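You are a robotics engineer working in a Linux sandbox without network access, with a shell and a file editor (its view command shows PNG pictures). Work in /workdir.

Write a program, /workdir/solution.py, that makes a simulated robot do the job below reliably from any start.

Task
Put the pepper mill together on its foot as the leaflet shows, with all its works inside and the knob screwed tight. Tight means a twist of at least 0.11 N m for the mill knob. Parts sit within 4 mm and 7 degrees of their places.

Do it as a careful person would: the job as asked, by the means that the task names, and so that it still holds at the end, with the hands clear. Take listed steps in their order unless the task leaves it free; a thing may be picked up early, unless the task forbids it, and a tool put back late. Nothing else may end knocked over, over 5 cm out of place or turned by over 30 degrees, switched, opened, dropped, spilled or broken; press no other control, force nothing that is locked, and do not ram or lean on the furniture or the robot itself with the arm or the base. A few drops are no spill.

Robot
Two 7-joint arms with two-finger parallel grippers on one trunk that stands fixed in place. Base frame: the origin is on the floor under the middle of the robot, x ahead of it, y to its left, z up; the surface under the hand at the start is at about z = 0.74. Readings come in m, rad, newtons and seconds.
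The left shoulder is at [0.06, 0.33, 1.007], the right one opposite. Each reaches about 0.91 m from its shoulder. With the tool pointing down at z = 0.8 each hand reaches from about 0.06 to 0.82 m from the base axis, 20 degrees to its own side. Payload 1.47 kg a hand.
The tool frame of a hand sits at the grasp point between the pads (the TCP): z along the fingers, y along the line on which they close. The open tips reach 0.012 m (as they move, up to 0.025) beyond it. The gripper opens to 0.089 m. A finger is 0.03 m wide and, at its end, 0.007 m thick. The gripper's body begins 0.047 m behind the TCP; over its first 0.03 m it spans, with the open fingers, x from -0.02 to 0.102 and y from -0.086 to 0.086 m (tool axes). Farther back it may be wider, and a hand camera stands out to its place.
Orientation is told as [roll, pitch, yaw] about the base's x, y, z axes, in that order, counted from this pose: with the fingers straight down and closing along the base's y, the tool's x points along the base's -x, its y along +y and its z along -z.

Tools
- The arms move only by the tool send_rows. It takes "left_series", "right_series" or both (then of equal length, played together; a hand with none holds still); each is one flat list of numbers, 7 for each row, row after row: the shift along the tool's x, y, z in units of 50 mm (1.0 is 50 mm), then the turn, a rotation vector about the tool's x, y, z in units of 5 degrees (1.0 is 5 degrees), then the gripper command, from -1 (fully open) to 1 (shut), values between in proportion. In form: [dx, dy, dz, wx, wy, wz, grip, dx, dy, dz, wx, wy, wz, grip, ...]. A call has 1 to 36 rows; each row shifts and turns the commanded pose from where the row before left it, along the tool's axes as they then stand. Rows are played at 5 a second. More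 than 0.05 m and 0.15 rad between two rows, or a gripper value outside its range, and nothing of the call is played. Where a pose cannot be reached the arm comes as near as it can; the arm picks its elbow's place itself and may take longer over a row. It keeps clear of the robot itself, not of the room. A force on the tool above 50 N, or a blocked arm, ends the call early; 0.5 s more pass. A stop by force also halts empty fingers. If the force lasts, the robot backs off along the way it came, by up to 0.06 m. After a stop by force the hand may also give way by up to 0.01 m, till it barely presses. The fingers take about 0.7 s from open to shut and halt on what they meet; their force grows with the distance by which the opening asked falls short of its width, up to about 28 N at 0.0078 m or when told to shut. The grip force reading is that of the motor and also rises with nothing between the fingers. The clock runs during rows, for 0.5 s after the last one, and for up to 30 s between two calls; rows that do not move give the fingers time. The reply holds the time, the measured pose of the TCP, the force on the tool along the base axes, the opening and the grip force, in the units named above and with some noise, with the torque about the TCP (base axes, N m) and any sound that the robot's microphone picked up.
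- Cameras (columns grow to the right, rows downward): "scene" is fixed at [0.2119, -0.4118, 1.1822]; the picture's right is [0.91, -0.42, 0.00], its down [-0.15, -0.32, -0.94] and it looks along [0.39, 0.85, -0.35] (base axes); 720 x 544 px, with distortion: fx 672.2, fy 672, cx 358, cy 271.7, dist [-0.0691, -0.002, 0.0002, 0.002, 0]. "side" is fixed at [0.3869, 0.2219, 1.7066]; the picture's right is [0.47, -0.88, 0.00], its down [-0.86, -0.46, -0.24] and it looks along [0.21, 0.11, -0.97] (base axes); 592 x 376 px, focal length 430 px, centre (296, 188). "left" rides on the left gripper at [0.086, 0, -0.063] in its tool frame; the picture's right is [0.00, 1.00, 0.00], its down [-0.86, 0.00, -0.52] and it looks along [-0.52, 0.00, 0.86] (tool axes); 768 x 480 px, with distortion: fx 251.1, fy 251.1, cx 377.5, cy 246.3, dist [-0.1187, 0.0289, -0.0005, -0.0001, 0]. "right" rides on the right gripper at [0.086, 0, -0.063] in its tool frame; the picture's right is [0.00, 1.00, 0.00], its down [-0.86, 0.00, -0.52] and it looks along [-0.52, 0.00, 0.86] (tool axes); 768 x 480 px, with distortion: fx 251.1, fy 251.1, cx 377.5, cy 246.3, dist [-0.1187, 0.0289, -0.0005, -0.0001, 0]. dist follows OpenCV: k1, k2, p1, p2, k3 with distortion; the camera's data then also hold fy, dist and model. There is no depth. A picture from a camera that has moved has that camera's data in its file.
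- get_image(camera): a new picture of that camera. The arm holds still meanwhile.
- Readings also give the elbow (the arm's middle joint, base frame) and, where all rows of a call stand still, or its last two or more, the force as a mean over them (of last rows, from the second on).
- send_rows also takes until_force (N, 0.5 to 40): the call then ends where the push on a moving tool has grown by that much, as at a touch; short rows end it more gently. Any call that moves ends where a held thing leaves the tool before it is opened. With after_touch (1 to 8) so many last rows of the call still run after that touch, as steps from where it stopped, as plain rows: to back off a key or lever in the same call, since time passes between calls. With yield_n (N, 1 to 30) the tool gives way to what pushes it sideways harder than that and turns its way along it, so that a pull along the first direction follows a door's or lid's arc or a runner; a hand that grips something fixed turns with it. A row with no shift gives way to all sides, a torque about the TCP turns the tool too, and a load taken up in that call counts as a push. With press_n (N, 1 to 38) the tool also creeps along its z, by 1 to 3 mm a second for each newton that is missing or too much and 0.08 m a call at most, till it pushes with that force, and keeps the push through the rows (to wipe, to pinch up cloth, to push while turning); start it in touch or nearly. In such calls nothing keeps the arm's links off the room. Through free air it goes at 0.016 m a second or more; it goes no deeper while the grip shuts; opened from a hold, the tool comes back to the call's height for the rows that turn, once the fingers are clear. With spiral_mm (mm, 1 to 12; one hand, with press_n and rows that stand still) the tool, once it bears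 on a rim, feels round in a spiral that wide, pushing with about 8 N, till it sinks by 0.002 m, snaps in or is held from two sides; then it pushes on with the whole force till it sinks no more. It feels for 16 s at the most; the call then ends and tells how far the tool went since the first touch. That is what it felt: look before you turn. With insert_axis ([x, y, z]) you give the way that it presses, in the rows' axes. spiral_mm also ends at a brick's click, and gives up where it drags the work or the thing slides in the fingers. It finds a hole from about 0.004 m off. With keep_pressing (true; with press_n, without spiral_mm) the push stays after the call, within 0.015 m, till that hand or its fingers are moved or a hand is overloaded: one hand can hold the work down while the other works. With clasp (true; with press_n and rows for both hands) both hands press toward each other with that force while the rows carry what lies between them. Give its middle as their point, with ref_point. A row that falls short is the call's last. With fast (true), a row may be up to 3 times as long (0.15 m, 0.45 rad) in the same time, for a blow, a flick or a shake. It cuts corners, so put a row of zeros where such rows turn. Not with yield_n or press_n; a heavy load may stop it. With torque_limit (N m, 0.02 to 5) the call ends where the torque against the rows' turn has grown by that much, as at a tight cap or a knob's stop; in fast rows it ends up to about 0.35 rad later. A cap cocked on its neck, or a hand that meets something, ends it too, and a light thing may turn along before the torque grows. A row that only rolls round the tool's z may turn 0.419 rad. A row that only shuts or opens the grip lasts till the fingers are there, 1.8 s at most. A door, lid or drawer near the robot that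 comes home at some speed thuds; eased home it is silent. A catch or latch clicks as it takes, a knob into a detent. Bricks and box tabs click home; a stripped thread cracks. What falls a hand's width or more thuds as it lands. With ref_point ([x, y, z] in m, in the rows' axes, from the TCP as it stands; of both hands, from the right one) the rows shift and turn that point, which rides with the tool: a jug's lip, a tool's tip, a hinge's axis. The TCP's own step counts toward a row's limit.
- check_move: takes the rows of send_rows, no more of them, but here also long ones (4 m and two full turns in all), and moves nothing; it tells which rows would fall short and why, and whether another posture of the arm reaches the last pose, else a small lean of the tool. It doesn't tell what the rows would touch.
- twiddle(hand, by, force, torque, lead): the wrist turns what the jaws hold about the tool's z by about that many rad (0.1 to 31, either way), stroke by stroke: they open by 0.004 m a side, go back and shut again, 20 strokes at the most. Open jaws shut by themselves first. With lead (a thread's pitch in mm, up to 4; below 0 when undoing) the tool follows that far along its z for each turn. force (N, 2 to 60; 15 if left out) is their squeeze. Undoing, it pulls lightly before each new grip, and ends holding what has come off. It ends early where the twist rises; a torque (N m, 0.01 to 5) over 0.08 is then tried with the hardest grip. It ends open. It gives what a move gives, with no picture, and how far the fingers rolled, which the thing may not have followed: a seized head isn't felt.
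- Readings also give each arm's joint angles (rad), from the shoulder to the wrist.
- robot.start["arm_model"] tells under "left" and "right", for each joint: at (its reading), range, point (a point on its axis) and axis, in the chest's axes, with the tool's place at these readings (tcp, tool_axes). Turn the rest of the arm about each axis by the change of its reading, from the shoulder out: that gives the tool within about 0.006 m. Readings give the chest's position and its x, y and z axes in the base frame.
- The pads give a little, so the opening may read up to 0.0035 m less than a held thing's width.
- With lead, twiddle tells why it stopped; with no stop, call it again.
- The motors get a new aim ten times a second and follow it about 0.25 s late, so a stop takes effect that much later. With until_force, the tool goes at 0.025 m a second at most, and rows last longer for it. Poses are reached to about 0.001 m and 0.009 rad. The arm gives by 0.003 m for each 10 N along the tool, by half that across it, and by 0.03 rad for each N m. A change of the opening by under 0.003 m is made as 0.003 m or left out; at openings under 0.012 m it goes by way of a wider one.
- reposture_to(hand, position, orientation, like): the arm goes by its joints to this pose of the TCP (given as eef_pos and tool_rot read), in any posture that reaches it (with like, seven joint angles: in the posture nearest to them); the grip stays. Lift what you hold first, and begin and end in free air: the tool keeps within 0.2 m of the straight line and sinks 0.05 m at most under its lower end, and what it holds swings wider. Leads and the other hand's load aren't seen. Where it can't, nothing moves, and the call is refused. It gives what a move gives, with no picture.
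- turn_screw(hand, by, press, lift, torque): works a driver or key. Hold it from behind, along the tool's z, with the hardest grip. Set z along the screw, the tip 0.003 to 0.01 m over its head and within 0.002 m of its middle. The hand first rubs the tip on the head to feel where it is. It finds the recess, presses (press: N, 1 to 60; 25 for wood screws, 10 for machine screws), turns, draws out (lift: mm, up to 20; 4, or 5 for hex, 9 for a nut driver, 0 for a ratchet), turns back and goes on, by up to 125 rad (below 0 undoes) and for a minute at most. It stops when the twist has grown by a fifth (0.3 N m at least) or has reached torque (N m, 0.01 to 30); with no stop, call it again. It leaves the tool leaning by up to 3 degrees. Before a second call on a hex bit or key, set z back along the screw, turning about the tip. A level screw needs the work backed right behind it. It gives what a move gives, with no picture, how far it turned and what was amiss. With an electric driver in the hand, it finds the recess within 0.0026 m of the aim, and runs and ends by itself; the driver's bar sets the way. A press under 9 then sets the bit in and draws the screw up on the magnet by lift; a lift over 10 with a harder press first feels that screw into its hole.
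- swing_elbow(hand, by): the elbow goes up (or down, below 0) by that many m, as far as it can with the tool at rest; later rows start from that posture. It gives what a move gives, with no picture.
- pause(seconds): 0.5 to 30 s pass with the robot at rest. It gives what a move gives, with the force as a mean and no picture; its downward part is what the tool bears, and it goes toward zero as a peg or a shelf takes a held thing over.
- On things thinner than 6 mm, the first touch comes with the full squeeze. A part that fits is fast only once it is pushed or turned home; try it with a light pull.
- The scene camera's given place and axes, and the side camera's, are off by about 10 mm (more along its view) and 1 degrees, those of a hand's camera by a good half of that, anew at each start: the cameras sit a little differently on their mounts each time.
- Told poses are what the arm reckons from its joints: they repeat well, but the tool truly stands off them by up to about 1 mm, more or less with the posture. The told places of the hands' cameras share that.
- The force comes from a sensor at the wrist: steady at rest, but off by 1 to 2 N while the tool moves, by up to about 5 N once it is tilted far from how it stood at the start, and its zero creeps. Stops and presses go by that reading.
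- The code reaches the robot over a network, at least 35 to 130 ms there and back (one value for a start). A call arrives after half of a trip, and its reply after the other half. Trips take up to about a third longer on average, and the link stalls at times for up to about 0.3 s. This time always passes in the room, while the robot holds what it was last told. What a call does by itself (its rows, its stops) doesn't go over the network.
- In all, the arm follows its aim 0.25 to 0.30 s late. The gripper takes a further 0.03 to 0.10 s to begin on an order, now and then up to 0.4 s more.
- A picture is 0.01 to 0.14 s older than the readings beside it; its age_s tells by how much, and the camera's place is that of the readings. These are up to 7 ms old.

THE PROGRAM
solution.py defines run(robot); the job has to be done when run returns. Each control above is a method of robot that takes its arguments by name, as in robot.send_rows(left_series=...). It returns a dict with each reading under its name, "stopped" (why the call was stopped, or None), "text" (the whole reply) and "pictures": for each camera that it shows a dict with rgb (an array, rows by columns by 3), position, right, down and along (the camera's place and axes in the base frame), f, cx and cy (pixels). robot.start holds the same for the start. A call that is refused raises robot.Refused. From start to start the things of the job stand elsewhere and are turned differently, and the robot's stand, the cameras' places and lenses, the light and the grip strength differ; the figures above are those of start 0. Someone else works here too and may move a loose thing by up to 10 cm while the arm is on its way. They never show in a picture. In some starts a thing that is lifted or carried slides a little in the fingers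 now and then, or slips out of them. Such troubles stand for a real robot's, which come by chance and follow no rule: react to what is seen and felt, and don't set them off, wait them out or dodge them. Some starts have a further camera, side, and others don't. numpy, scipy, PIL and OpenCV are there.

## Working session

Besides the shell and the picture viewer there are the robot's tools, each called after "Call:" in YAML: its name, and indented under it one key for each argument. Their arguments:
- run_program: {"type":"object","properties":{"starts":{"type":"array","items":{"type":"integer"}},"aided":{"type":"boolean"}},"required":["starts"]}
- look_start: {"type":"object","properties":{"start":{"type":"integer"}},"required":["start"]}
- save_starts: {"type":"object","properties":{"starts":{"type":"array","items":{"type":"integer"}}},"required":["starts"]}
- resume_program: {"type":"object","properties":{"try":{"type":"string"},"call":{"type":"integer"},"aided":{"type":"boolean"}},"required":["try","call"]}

Start 0 reads:
t: 0.0
left_eef_pos: [0.4127, 0.5046, 1.0969]
left_tool_rot: [-0.002, -0.003, -0.002]
left_contact_force: [0.0, 0.0, 0.0]
left_wrist_torque: [0.0, 0.0, 0.0]
left_finger_gap: 0.0888
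left_gripper_force: 0.0
left_joint angles: [-1.225, -0.367, 0.616, 1.958, 0.213, 1.487, 2.482]
left_elbow: [0.0661, 0.259, 1.296]
right_eef_pos: [0.4997, -0.0118, 1.0793]
right_tool_rot: [0.0, 0.0, 0.0]
right_contact_force: [0.0, 0.0, 0.0]
right_wrist_torque: [0.0, 0.0, 0.0]
right_finger_gap: 0.0888
right_gripper_force: 0.0
right_joint angles: [0.367, 0.243, 0.311, 1.429, -0.073, 1.482, -2.466]
right_elbow: [0.1651, -0.2721, 1.279]
chest position: [-0.0002, 0.0, 1.007]
chest axes: [[1.0, 0.0, 0.0], [0.0, 1.0, 0.0], [0.0, 0.0, 1.0]]
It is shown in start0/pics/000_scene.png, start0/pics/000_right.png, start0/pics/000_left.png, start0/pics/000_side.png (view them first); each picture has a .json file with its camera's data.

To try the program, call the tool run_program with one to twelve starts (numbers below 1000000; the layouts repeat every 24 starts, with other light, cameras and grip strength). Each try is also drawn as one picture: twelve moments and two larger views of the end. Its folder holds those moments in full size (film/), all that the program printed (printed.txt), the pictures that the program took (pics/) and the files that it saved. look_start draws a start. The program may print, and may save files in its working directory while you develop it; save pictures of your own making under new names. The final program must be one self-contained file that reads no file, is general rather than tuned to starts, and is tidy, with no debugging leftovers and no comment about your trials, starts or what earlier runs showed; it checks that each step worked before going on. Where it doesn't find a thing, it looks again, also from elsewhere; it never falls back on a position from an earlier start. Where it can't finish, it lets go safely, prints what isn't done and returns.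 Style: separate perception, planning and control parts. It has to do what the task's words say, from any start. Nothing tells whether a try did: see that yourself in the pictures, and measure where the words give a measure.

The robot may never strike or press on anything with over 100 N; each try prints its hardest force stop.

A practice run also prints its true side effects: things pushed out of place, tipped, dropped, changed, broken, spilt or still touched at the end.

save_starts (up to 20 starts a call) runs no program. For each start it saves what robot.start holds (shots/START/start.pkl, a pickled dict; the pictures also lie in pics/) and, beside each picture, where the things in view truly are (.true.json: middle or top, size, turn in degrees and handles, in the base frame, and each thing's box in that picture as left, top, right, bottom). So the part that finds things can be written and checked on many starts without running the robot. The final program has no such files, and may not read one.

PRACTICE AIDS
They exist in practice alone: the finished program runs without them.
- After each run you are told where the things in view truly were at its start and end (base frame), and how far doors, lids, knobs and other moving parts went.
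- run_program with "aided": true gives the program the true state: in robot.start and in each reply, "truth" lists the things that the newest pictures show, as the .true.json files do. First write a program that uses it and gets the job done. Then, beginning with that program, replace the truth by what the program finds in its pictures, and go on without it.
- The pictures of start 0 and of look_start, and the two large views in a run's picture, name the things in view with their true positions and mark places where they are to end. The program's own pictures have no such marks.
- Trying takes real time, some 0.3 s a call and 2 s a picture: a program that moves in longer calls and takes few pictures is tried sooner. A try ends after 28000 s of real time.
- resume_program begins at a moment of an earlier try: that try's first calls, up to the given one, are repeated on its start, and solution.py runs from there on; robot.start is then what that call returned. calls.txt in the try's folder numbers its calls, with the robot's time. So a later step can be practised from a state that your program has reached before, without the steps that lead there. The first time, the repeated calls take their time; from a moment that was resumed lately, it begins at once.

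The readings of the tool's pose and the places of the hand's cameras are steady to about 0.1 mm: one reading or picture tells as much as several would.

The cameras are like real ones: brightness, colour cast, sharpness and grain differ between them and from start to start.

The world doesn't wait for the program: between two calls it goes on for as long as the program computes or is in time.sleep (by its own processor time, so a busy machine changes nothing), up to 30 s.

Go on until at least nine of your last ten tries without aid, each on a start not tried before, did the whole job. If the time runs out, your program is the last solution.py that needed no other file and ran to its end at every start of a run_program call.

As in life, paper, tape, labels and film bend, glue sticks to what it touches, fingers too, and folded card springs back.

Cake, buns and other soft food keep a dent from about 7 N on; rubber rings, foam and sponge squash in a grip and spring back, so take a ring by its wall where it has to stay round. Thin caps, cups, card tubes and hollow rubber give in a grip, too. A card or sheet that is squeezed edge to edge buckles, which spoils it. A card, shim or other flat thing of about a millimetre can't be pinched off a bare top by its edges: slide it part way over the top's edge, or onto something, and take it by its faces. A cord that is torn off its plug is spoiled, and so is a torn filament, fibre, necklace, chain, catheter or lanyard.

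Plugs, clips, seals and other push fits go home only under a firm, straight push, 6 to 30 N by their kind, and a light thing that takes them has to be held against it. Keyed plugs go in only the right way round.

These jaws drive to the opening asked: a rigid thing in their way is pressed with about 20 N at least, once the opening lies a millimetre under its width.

```bash
cd /workdir; ls -laR . | head -50; nproc; free -g; python3 -c "import cv2, scipy, numpy; print(cv2.__version__, scipy.__version__, numpy.__version__)"; python3 --version; pip list 2>/dev/null
```

```text
.:
total 16
drwxr-xr-x  4 agent agent 4096 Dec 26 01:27 .
drwxr-xr-x 22 root  root  4096 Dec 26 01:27 ..
drwxr-xr-x  2 agent agent 4096 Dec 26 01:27 pics
drwxr-xr-x  3 agent agent 4096 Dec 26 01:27 start0

./pics:
total 8
drwxr-xr-x 2 agent agent 4096 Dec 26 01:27 .
drwxr-xr-x 4 agent agent 4096 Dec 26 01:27 ..

./start0:
total 12
drwxr-xr-x 3 agent agent 4096 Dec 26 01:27 .
drwxr-xr-x 4 agent agent 4096 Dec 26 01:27 ..
drwxr-xr-x 2 agent agent 4096 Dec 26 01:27 pics

./start0/pics:
total 1984
drwxr-xr-x 2 agent agent   4096 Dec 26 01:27 .
drwxr-xr-x 3 agent agent   4096 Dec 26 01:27 ..
-rw-r--r-- 1 agent agent    270 Jan  1  1970 000_left.json
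-rw-r--r-- 1 agent agent 564094 Jan  1  1970 000_left.png
-rw-r--r-- 1 agent agent    275 Jan  1  1970 000_right.json
-rw-r--r-- 1 agent agent 504645 Jan  1  1970 000_right.png
-rw-r--r-- 1 agent agent    276 Jan  1  1970 000_scene.json
-rw-r--r-- 1 agent agent 583817 Jan  1  1970 000_scene.png
-rw-r--r-- 1 agent agent    195 Jan  1  1970 000_side.json
-rw-r--r-- 1 agent agent 345394 Jan  1  1970 000_side.png
2
               total        used        free      shared  buff/cache   available
Mem:               3           0           3           0           0           3
Swap:              0           0           0
4.12.0 1.16.1 2.3.5
Python 3.13.15
```

View /workdir/start0/pics/000_scene.png

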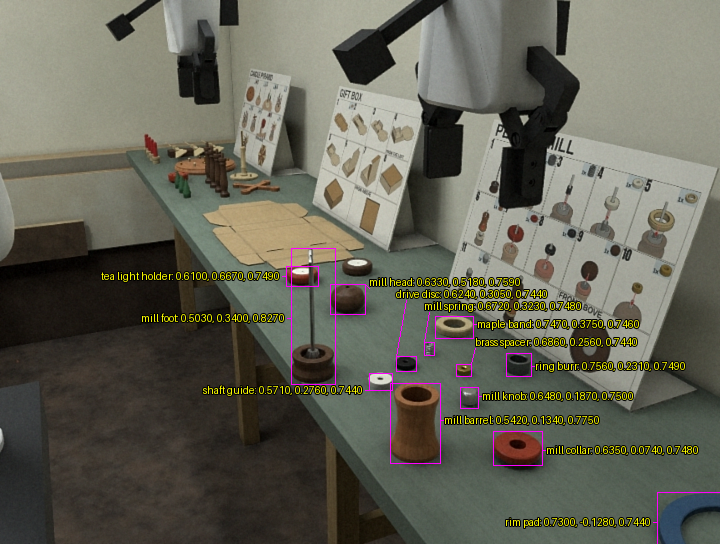

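View /workdir/start0/pics/000_right.png

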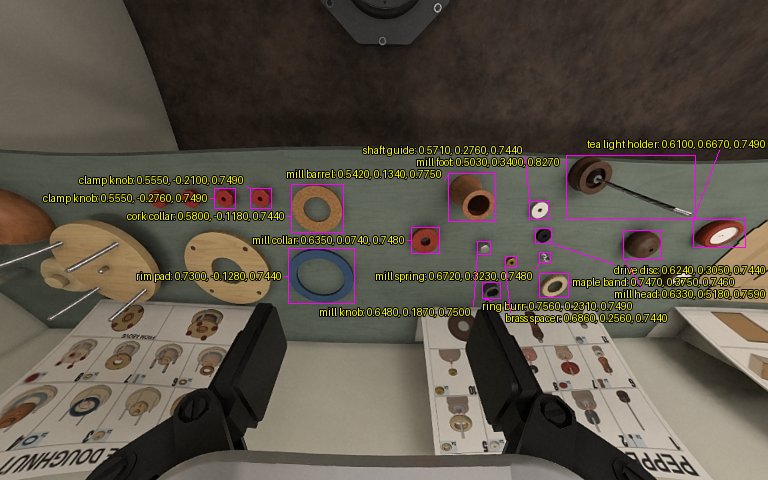

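View /workdir/start0/pics/000_left.png

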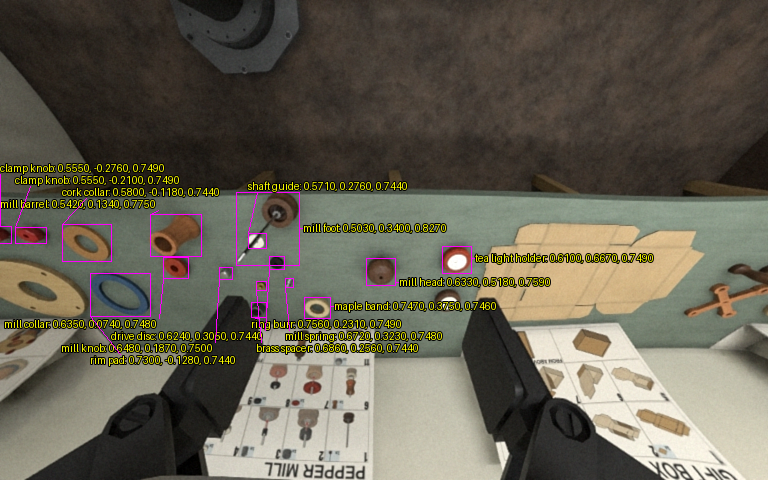

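View /workdir/start0/pics/000_side.png

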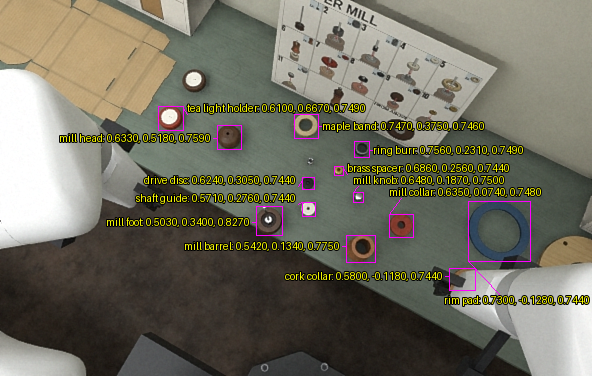

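Call:
save_starts:
  starts: [0,1,2,3,4,5,6,7,8,9,10,11]

```text
shots/0: start.pkl, pics/000_scene.true.json, pics/000_right.true.json, pics/000_left.true.json, pics/000_side.true.json
shots/1: start.pkl, pics/000_scene.true.json, pics/000_right.true.json, pics/000_left.true.json, pics/000_side.true.json
shots/2: start.pkl, pics/000_scene.true.json, pics/000_right.true.json, pics/000_left.true.json, pics/000_side.true.json
shots/3: start.pkl, pics/000_scene.true.json, pics/000_right.true.json, pics/000_left.true.json, pics/000_side.true.json
shots/4: start.pkl, pics/000_scene.true.json, pics/000_right.true.json, pics/000_left.true.json, pics/000_side.true.json
shots/5: start.pkl, pics/000_scene.true.json, pics/000_right.true.json, pics/000_left.true.json, pics/000_side.true.json
shots/6: start.pkl, pics/000_scene.true.json, pics/000_right.true.json, pics/000_left.true.json, pics/000_side.true.json
shots/7: start.pkl, pics/000_scene.true.json, pics/000_right.true.json, pics/000_left.true.json, pics/000_side.true.json
shots/8: start.pkl, pics/000_scene.true.json, pics/000_right.true.json, pics/000_left.true.json, pics/000_side.true.json
shots/9: start.pkl, pics/000_scene.true.json, pics/000_right.true.json, pics/000_left.true.json, pics/000_side.true.json
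shots/10: start.pkl, pics/000_scene.true.json, pics/000_right.true.json, pics/000_left.true.json, pics/000_side.true.json
shots/11: start.pkl, pics/000_scene.true.json, pics/000_right.true.json, pics/000_left.true.json, pics/000_side.true.json
```

```bash
cd /workdir; cat start0/pics/*.json; ls -R shots | head -40
```

```text
{"position": [0.327, 0.5047, 1.16], "right": [0.0, 1.0, -0.0009], "down": [0.8535, 0.0005, 0.5211], "along": [0.5211, -0.0008, -0.8535], "f": 251.1, "cx": 377.5, "cy": 246.3, "fy": 251.1, "dist": [-0.1187, 0.0289, -0.0005, -0.0001, 0], "model": "radial", "age_s": 0.098}{"position": [0.413, -0.0112, 1.1424], "right": [-0.0015, 1.0, 0.0001], "down": [0.8558, 0.0012, 0.5175], "along": [0.5175, 0.0009, -0.8558], "f": 251.1, "cx": 377.5, "cy": 246.3, "fy": 251.1, "dist": [-0.1187, 0.0289, -0.0005, -0.0001, 0], "model": "radial", "age_s": 0.105}{"position": [0.2119, -0.4118, 1.1822], "right": [0.9083, -0.4182, 0.0], "down": [-0.1453, -0.3156, -0.9377], "along": [0.3922, 0.8517, -0.3475], "f": 672.2, "cx": 358.0, "cy": 271.7, "fy": 672.0, "dist": [-0.0691, -0.002, 0.0002, 0.002, 0], "model": "radial", "age_s": 0.112}{"position": [0.3869, 0.2219, 1.7066], "right": [0.473, -0.8811, 0.0], "down": [-0.8551, -0.459, -0.2409], "along": [0.2123, 0.114, -0.9705], "f": 430.5, "cx": 296.0, "cy": 188.0, "age_s": 0.114}shots:
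0
1
10
11
2
3
4
5
6
7
8
9

shots/0:
pics
start.pkl

shots/0/pics:
000_left.json
000_left.png
000_left.true.json
000_right.json
000_right.png
000_right.true.json
000_scene.json
000_scene.png
000_scene.true.json
000_side.json
000_side.png
000_side.true.json

shots/1:
pics
start.pkl

shots/1/pics:
000_left.json
000_left.png
000_left.true.json
```

Call:
save_starts:
  starts: [12,13,14,15,16,17,18,19,20,21,22,23]

```text
shots/12: start.pkl, pics/000_scene.true.json, pics/000_right.true.json, pics/000_left.true.json, pics/000_side.true.json
shots/13: start.pkl, pics/000_scene.true.json, pics/000_right.true.json, pics/000_left.true.json, pics/000_side.true.json
shots/14: start.pkl, pics/000_scene.true.json, pics/000_right.true.json, pics/000_left.true.json, pics/000_side.true.json
shots/15: start.pkl, pics/000_scene.true.json, pics/000_right.true.json, pics/000_left.true.json, pics/000_side.true.json
shots/16: start.pkl, pics/000_scene.true.json, pics/000_right.true.json, pics/000_left.true.json, pics/000_side.true.json
shots/17: start.pkl, pics/000_scene.true.json, pics/000_right.true.json, pics/000_left.true.json, pics/000_side.true.json
shots/18: start.pkl, pics/000_scene.true.json, pics/000_right.true.json, pics/000_left.true.json, pics/000_side.true.json
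shots/19: start.pkl, pics/000_scene.true.json, pics/000_right.true.json, pics/000_left.true.json, pics/000_side.true.json
shots/20: start.pkl, pics/000_scene.true.json, pics/000_right.true.json, pics/000_left.true.json, pics/000_side.true.json
shots/21: start.pkl, pics/000_scene.true.json, pics/000_right.true.json, pics/000_left.true.json, pics/000_side.true.json
shots/22: start.pkl, pics/000_scene.true.json, pics/000_right.true.json, pics/000_left.true.json, pics/000_side.true.json
shots/23: start.pkl, pics/000_scene.true.json, pics/000_right.true.json, pics/000_left.true.json, pics/000_side.true.json
```

```bash
cd /workdir; cat shots/0/pics/000_right.true.json; echo; python3 -c "
import pickle
s=pickle.load(open('shots/0/start.pkl','rb'))
for k,v in s.items():
    if k=='pictures':
        for c,p in v.items(): print(c,{a:(b if a!='rgb' else b.shape) for a,b in p.items()})
    else: print(k,':',v)
"
```

```text
{"time_s": 0.0, "things": [{"name": "mill foot", "centre": [0.503, 0.34, 0.827], "size": [0.058, 0.058, 0.175], "yaw": -74.0, "tilt": 0, "foot_top_z": [0.74, 0.915], "box": [566, 155, 695, 218]}, {"name": "ring burr", "centre": [0.756, 0.231, 0.749], "size": [0.032, 0.032, 0.018], "yaw": -83.0, "tilt": 0, "foot_top_z": [0.74, 0.758], "box": [482, 282, 500, 298]}, {"name": "mill spring", "centre": [0.672, 0.323, 0.748], "size": [0.014, 0.014, 0.016], "yaw": -67.0, "tilt": 0, "foot_top_z": [0.74, 0.756], "box": [539, 252, 550, 262]}, {"name": "shaft guide", "centre": [0.571, 0.276, 0.744], "size": [0.031, 0.031, 0.009], "yaw": 179.0, "tilt": 0, "foot_top_z": [0.74, 0.749], "box": [529, 201, 548, 219]}, {"name": "maple band", "centre": [0.747, 0.375, 0.746], "size": [0.057, 0.057, 0.012], "yaw": 28.0, "tilt": 0, "foot_top_z": [0.74, 0.752], "box": [539, 273, 568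, 297]}, {"name": "mill barrel", "centre": [0.542, 0.134, 0.775], "size": [0.055, 0.055, 0.07], "yaw": -126.0, "tilt": 0, "foot_top_z": [0.74, 0.81], "box": [448, 173, 495, 221]}, {"name": "mill collar", "centre": [0.635, 0.074, 0.748], "size": [0.051, 0.051, 0.016], "yaw": -151.0, "tilt": 0, "foot_top_z": [0.74, 0.756], "box": [411, 227, 439, 253]}, {"name": "drive disc", "centre": [0.624, 0.305, 0.744], "size": [0.028, 0.028, 0.008], "yaw": -75.0, "tilt": 0, "foot_top_z": [0.74, 0.748], "box": [535, 228, 551, 243]}, {"name": "mill head", "centre": [0.633, 0.518, 0.759], "size": [0.057, 0.057, 0.038], "yaw": -94.0, "tilt": 0, "foot_top_z": [0.74, 0.778], "box": [623, 230, 661, 259]}, {"name": "brass spacer", "centre": [0.686, 0.256, 0.744], "size": [0.02, 0.02, 0.008], "yaw": 31.0, "tilt": 0, "foot_top_z": [0.74, 0.748], "box": [505, 256, 516, 267]}, {"name": "mill knob", "centre": [0.648, 0.187, 0.75], "size": [0.022, 0.022, 0.02], "yaw": 121.0, "tilt": 0, "foot_top_z": [0.74, 0.759], "box": [477, 241, 490, 254]}, {"name": "cork collar", "centre": [0.58, -0.118, 0.744], "size": [0.088, 0.088, 0.008], "yaw": -90.0, "tilt": 0, "foot_top_z": [0.74, 0.748], "box": [291, 184, 343, 232]}, {"name": "clamp knob", "centre": [0.555, -0.21, 0.749], "size": [0.032, 0.032, 0.018], "yaw": -90.0, "tilt": 0, "foot_top_z": [0.74, 0.758], "box": [250, 188, 271, 208]}, {"name": "rim pad", "centre": [0.73, -0.128, 0.744], "size": [0.136, 0.136, 0.008], "yaw": -90.0, "tilt": 0, "foot_top_z": [0.74, 0.748], "box": [288, 248, 354, 303]}, {"name": "clamp knob", "centre": [0.555, -0.276, 0.749], "size": [0.032, 0.032, 0.018], "yaw": -90.0, "tilt": 0, "foot_top_z": [0.74, 0.758], "box": [214, 188, 235, 208]}, {"name": "tea light holder", "centre": [0.61, 0.667, 0.749], "size": [0.057, 0.057, 0.019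], "yaw": -90.0, "tilt": 0, "foot_top_z": [0.74, 0.759], "box": [693, 219, 745, 247]}]}
stopped : None
text : t: 0.0
left_eef_pos: [0.4127, 0.5046, 1.0969]
left_tool_rot: [-0.002, -0.003, -0.002]
left_contact_force: [0.0, 0.0, 0.0]
left_wrist_torque: [0.0, 0.0, 0.0]
left_finger_gap: 0.0888
left_gripper_force: 0.0
left_joint angles: [-1.225, -0.367, 0.616, 1.958, 0.213, 1.487, 2.482]
left_elbow: [0.0661, 0.259, 1.296]
right_eef_pos: [0.4997, -0.0118, 1.0793]
right_tool_rot: [0.0, 0.0, 0.0]
right_contact_force: [0.0, 0.0, 0.0]
right_wrist_torque: [0.0, 0.0, 0.0]
right_finger_gap: 0.0888
right_gripper_force: 0.0
right_joint angles: [0.367, 0.243, 0.311, 1.429, -0.073, 1.482, -2.466]
right_elbow: [0.1651, -0.2721, 1.279]
chest position: [-0.0002, 0.0, 1.007]
chest axes: [[1.0, 0.0, 0.0], [0.0, 1.0, 0.0], [0.0, 0.0, 1.0]]
t : 0.0
left_eef_pos : [0.4127, 0.5046, 1.0969]
left_tool_rot : [-0.002, -0.003, -0.002]
left_contact_force : [0.0, 0.0, 0.0]
left_wrist_torque : [0.0, 0.0, 0.0]
left_finger_gap : 0.0888
left_gripper_force : 0.0
left_joint angles : [-1.225, -0.367, 0.616, 1.958, 0.213, 1.487, 2.482]
left_elbow : [0.0661, 0.259, 1.296]
right_eef_pos : [0.4997, -0.0118, 1.0793]
right_tool_rot : [0.0, 0.0, 0.0]
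right_contact_force : [0.0, 0.0, 0.0]
right_wrist_torque : [0.0, 0.0, 0.0]
right_finger_gap : 0.0888
right_gripper_force : 0.0
right_joint angles : [0.367, 0.243, 0.311, 1.429, -0.073, 1.482, -2.466]
right_elbow : [0.1651, -0.2721, 1.279]
chest position : [-0.0002, 0.0, 1.007]
chest axes : [[1.0, 0.0, 0.0], [0.0, 1.0, 0.0], [0.0, 0.0, 1.0]]
scene {'position': array([ 0.2119, -0.4118,  1.1822]), 'right': array([ 0.9083, -0.4182,  0.    ]), 'down': array([-0.1453, -0.3156, -0.9377]), 'along': array([ 0.3922,  0.8517, -0.3475]), 'f': 672.2, 'cx': 358.0, 'cy': 271.7, 'fy': 672.0, 'dist': array([-0.0691, -0.002 ,  0.0002,  0.002 ,  0.    ]), 'model': 'radial', 'age_s': 0.112, 'rgb': (544, 720, 3)}
right {'position': array([ 0.413 , -0.0112,  1.1424]), 'right': array([-1.5e-03,  1.0e+00,  1.0e-04]), 'down': array([0.8558, 0.0012, 0.5175]), 'along': array([ 0.5175,  0.0009, -0.8558]), 'f': 251.1, 'cx': 377.5, 'cy': 246.3, 'fy': 251.1, 'dist': array([-1.187e-01,  2.890e-02, -5.000e-04, -1.000e-04,  0.000e+00]), 'model': 'radial', 'age_s': 0.105, 'rgb': (480, 768, 3)}
left {'position': array([0.327 , 0.5047, 1.16  ]), 'right': array([ 0.e+00,  1.e+00, -9.e-04]), 'down': array([8.535e-01, 5.000e-04, 5.211e-01]), 'along': array([ 5.211e-01, -8.000e-04, -8.535e-01]), 'f': 251.1, 'cx': 377.5, 'cy': 246.3, 'fy': 251.1, 'dist': array([-1.187e-01,  2.890e-02, -5.000e-04, -1.000e-04,  0.000e+00]), 'model': 'radial', 'age_s': 0.098, 'rgb': (480, 768, 3)}
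side {'position': array([0.3869, 0.2219, 1.7066]), 'right': array([ 0.473 , -0.8811,  0.    ]), 'down': array([-0.8551, -0.459 , -0.2409]), 'along': array([ 0.2123,  0.114 , -0.9705]), 'f': 430.5, 'cx': 296.0, 'cy': 188.0, 'age_s': 0.114, 'rgb': (376, 592, 3)}
arm_model : {'left': {'at': [-1.22452, -0.36652, 0.61628, 1.95791, 0.21276, 1.48632, 2.48256], 'range': [[-3.05433, 3.05433], [-2.02458, 2.05949], [-3.05433, 3.05433], [-0.05236, 3.15905], [-3.05433, 3.05433], [-1.65806, 3.10669], [-3.05433, 3.05433]], 'point': [[0.06, 0.33, 0.0], [0.06, 0.33, 0.0], [0.0244, 0.2312, 0.2735], [0.0665, 0.2585, 0.2889], [0.3514, 0.4582, 0.3365], [0.3514, 0.4582, 0.3365], [0.4119, 0.5046, 0.2397]], 'axis': [[0.0, 0.0, -1.0], [-0.9407, 0.3393, 0.0], [0.1216, 0.3371, -0.9336], [-0.5845, 0.7845, 0.2072], [-0.7888, -0.6092, 0.0816], [-0.6115, 0.7913, -0.0034], [-0.0042, 0.0011, 1.0]], 'slides': [False, False, False, False, False, False, False], 'tcp': [0.4126, 0.5045, 0.0899], 'tool_axes': [[-1.0, 0.001, -0.0042], [0.001, 1.0, -0.001], [0.0042, -0.0011, -1.0]]}, 'right': {'at': [0.36739, 0.24208, 0.30997, 1.4289, -0.07348, 1.48213, -2.46667], 'range': [[-3.05433, 3.05433], [-2.02458, 2.05949], [-3.05433, 3.05433], [-0.05236, 3.15905], [-3.05433, 3.05433], [-1.65806, 3.10669], [-3.05433, 3.05433]], 'point': [[0.06, -0.33, 0.0], [0.06, -0.33, 0.0], [0.1256, -0.3048, 0.2845], [0.1651, -0.2724, 0.2725], [0.4403, -0.0593, 0.3191], [0.4403, -0.0593, 0.3191], [0.4996, -0.0118, 0.2221]], 'axis': [[0.0, 0.0, 1.0], [-0.3592, 0.9333, 0.0], [0.2238, 0.0861, 0.9708], [-0.6184, 0.7825, 0.0731], [0.7774, 0.6227, -0.0887], [-0.6252, 0.7805, 0.0], [-0.0001, -0.0001, -1.0]], 'slides': [False, False, False, False, False, False, False], 'tcp': [0.4996, -0.0118, 0.0723], 'tool_axes': [[-1.0, -0.0003, 0.0001],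 [-0.0003, 1.0, -0.0001], [-0.0001, -0.0001, -1.0]]}}
```

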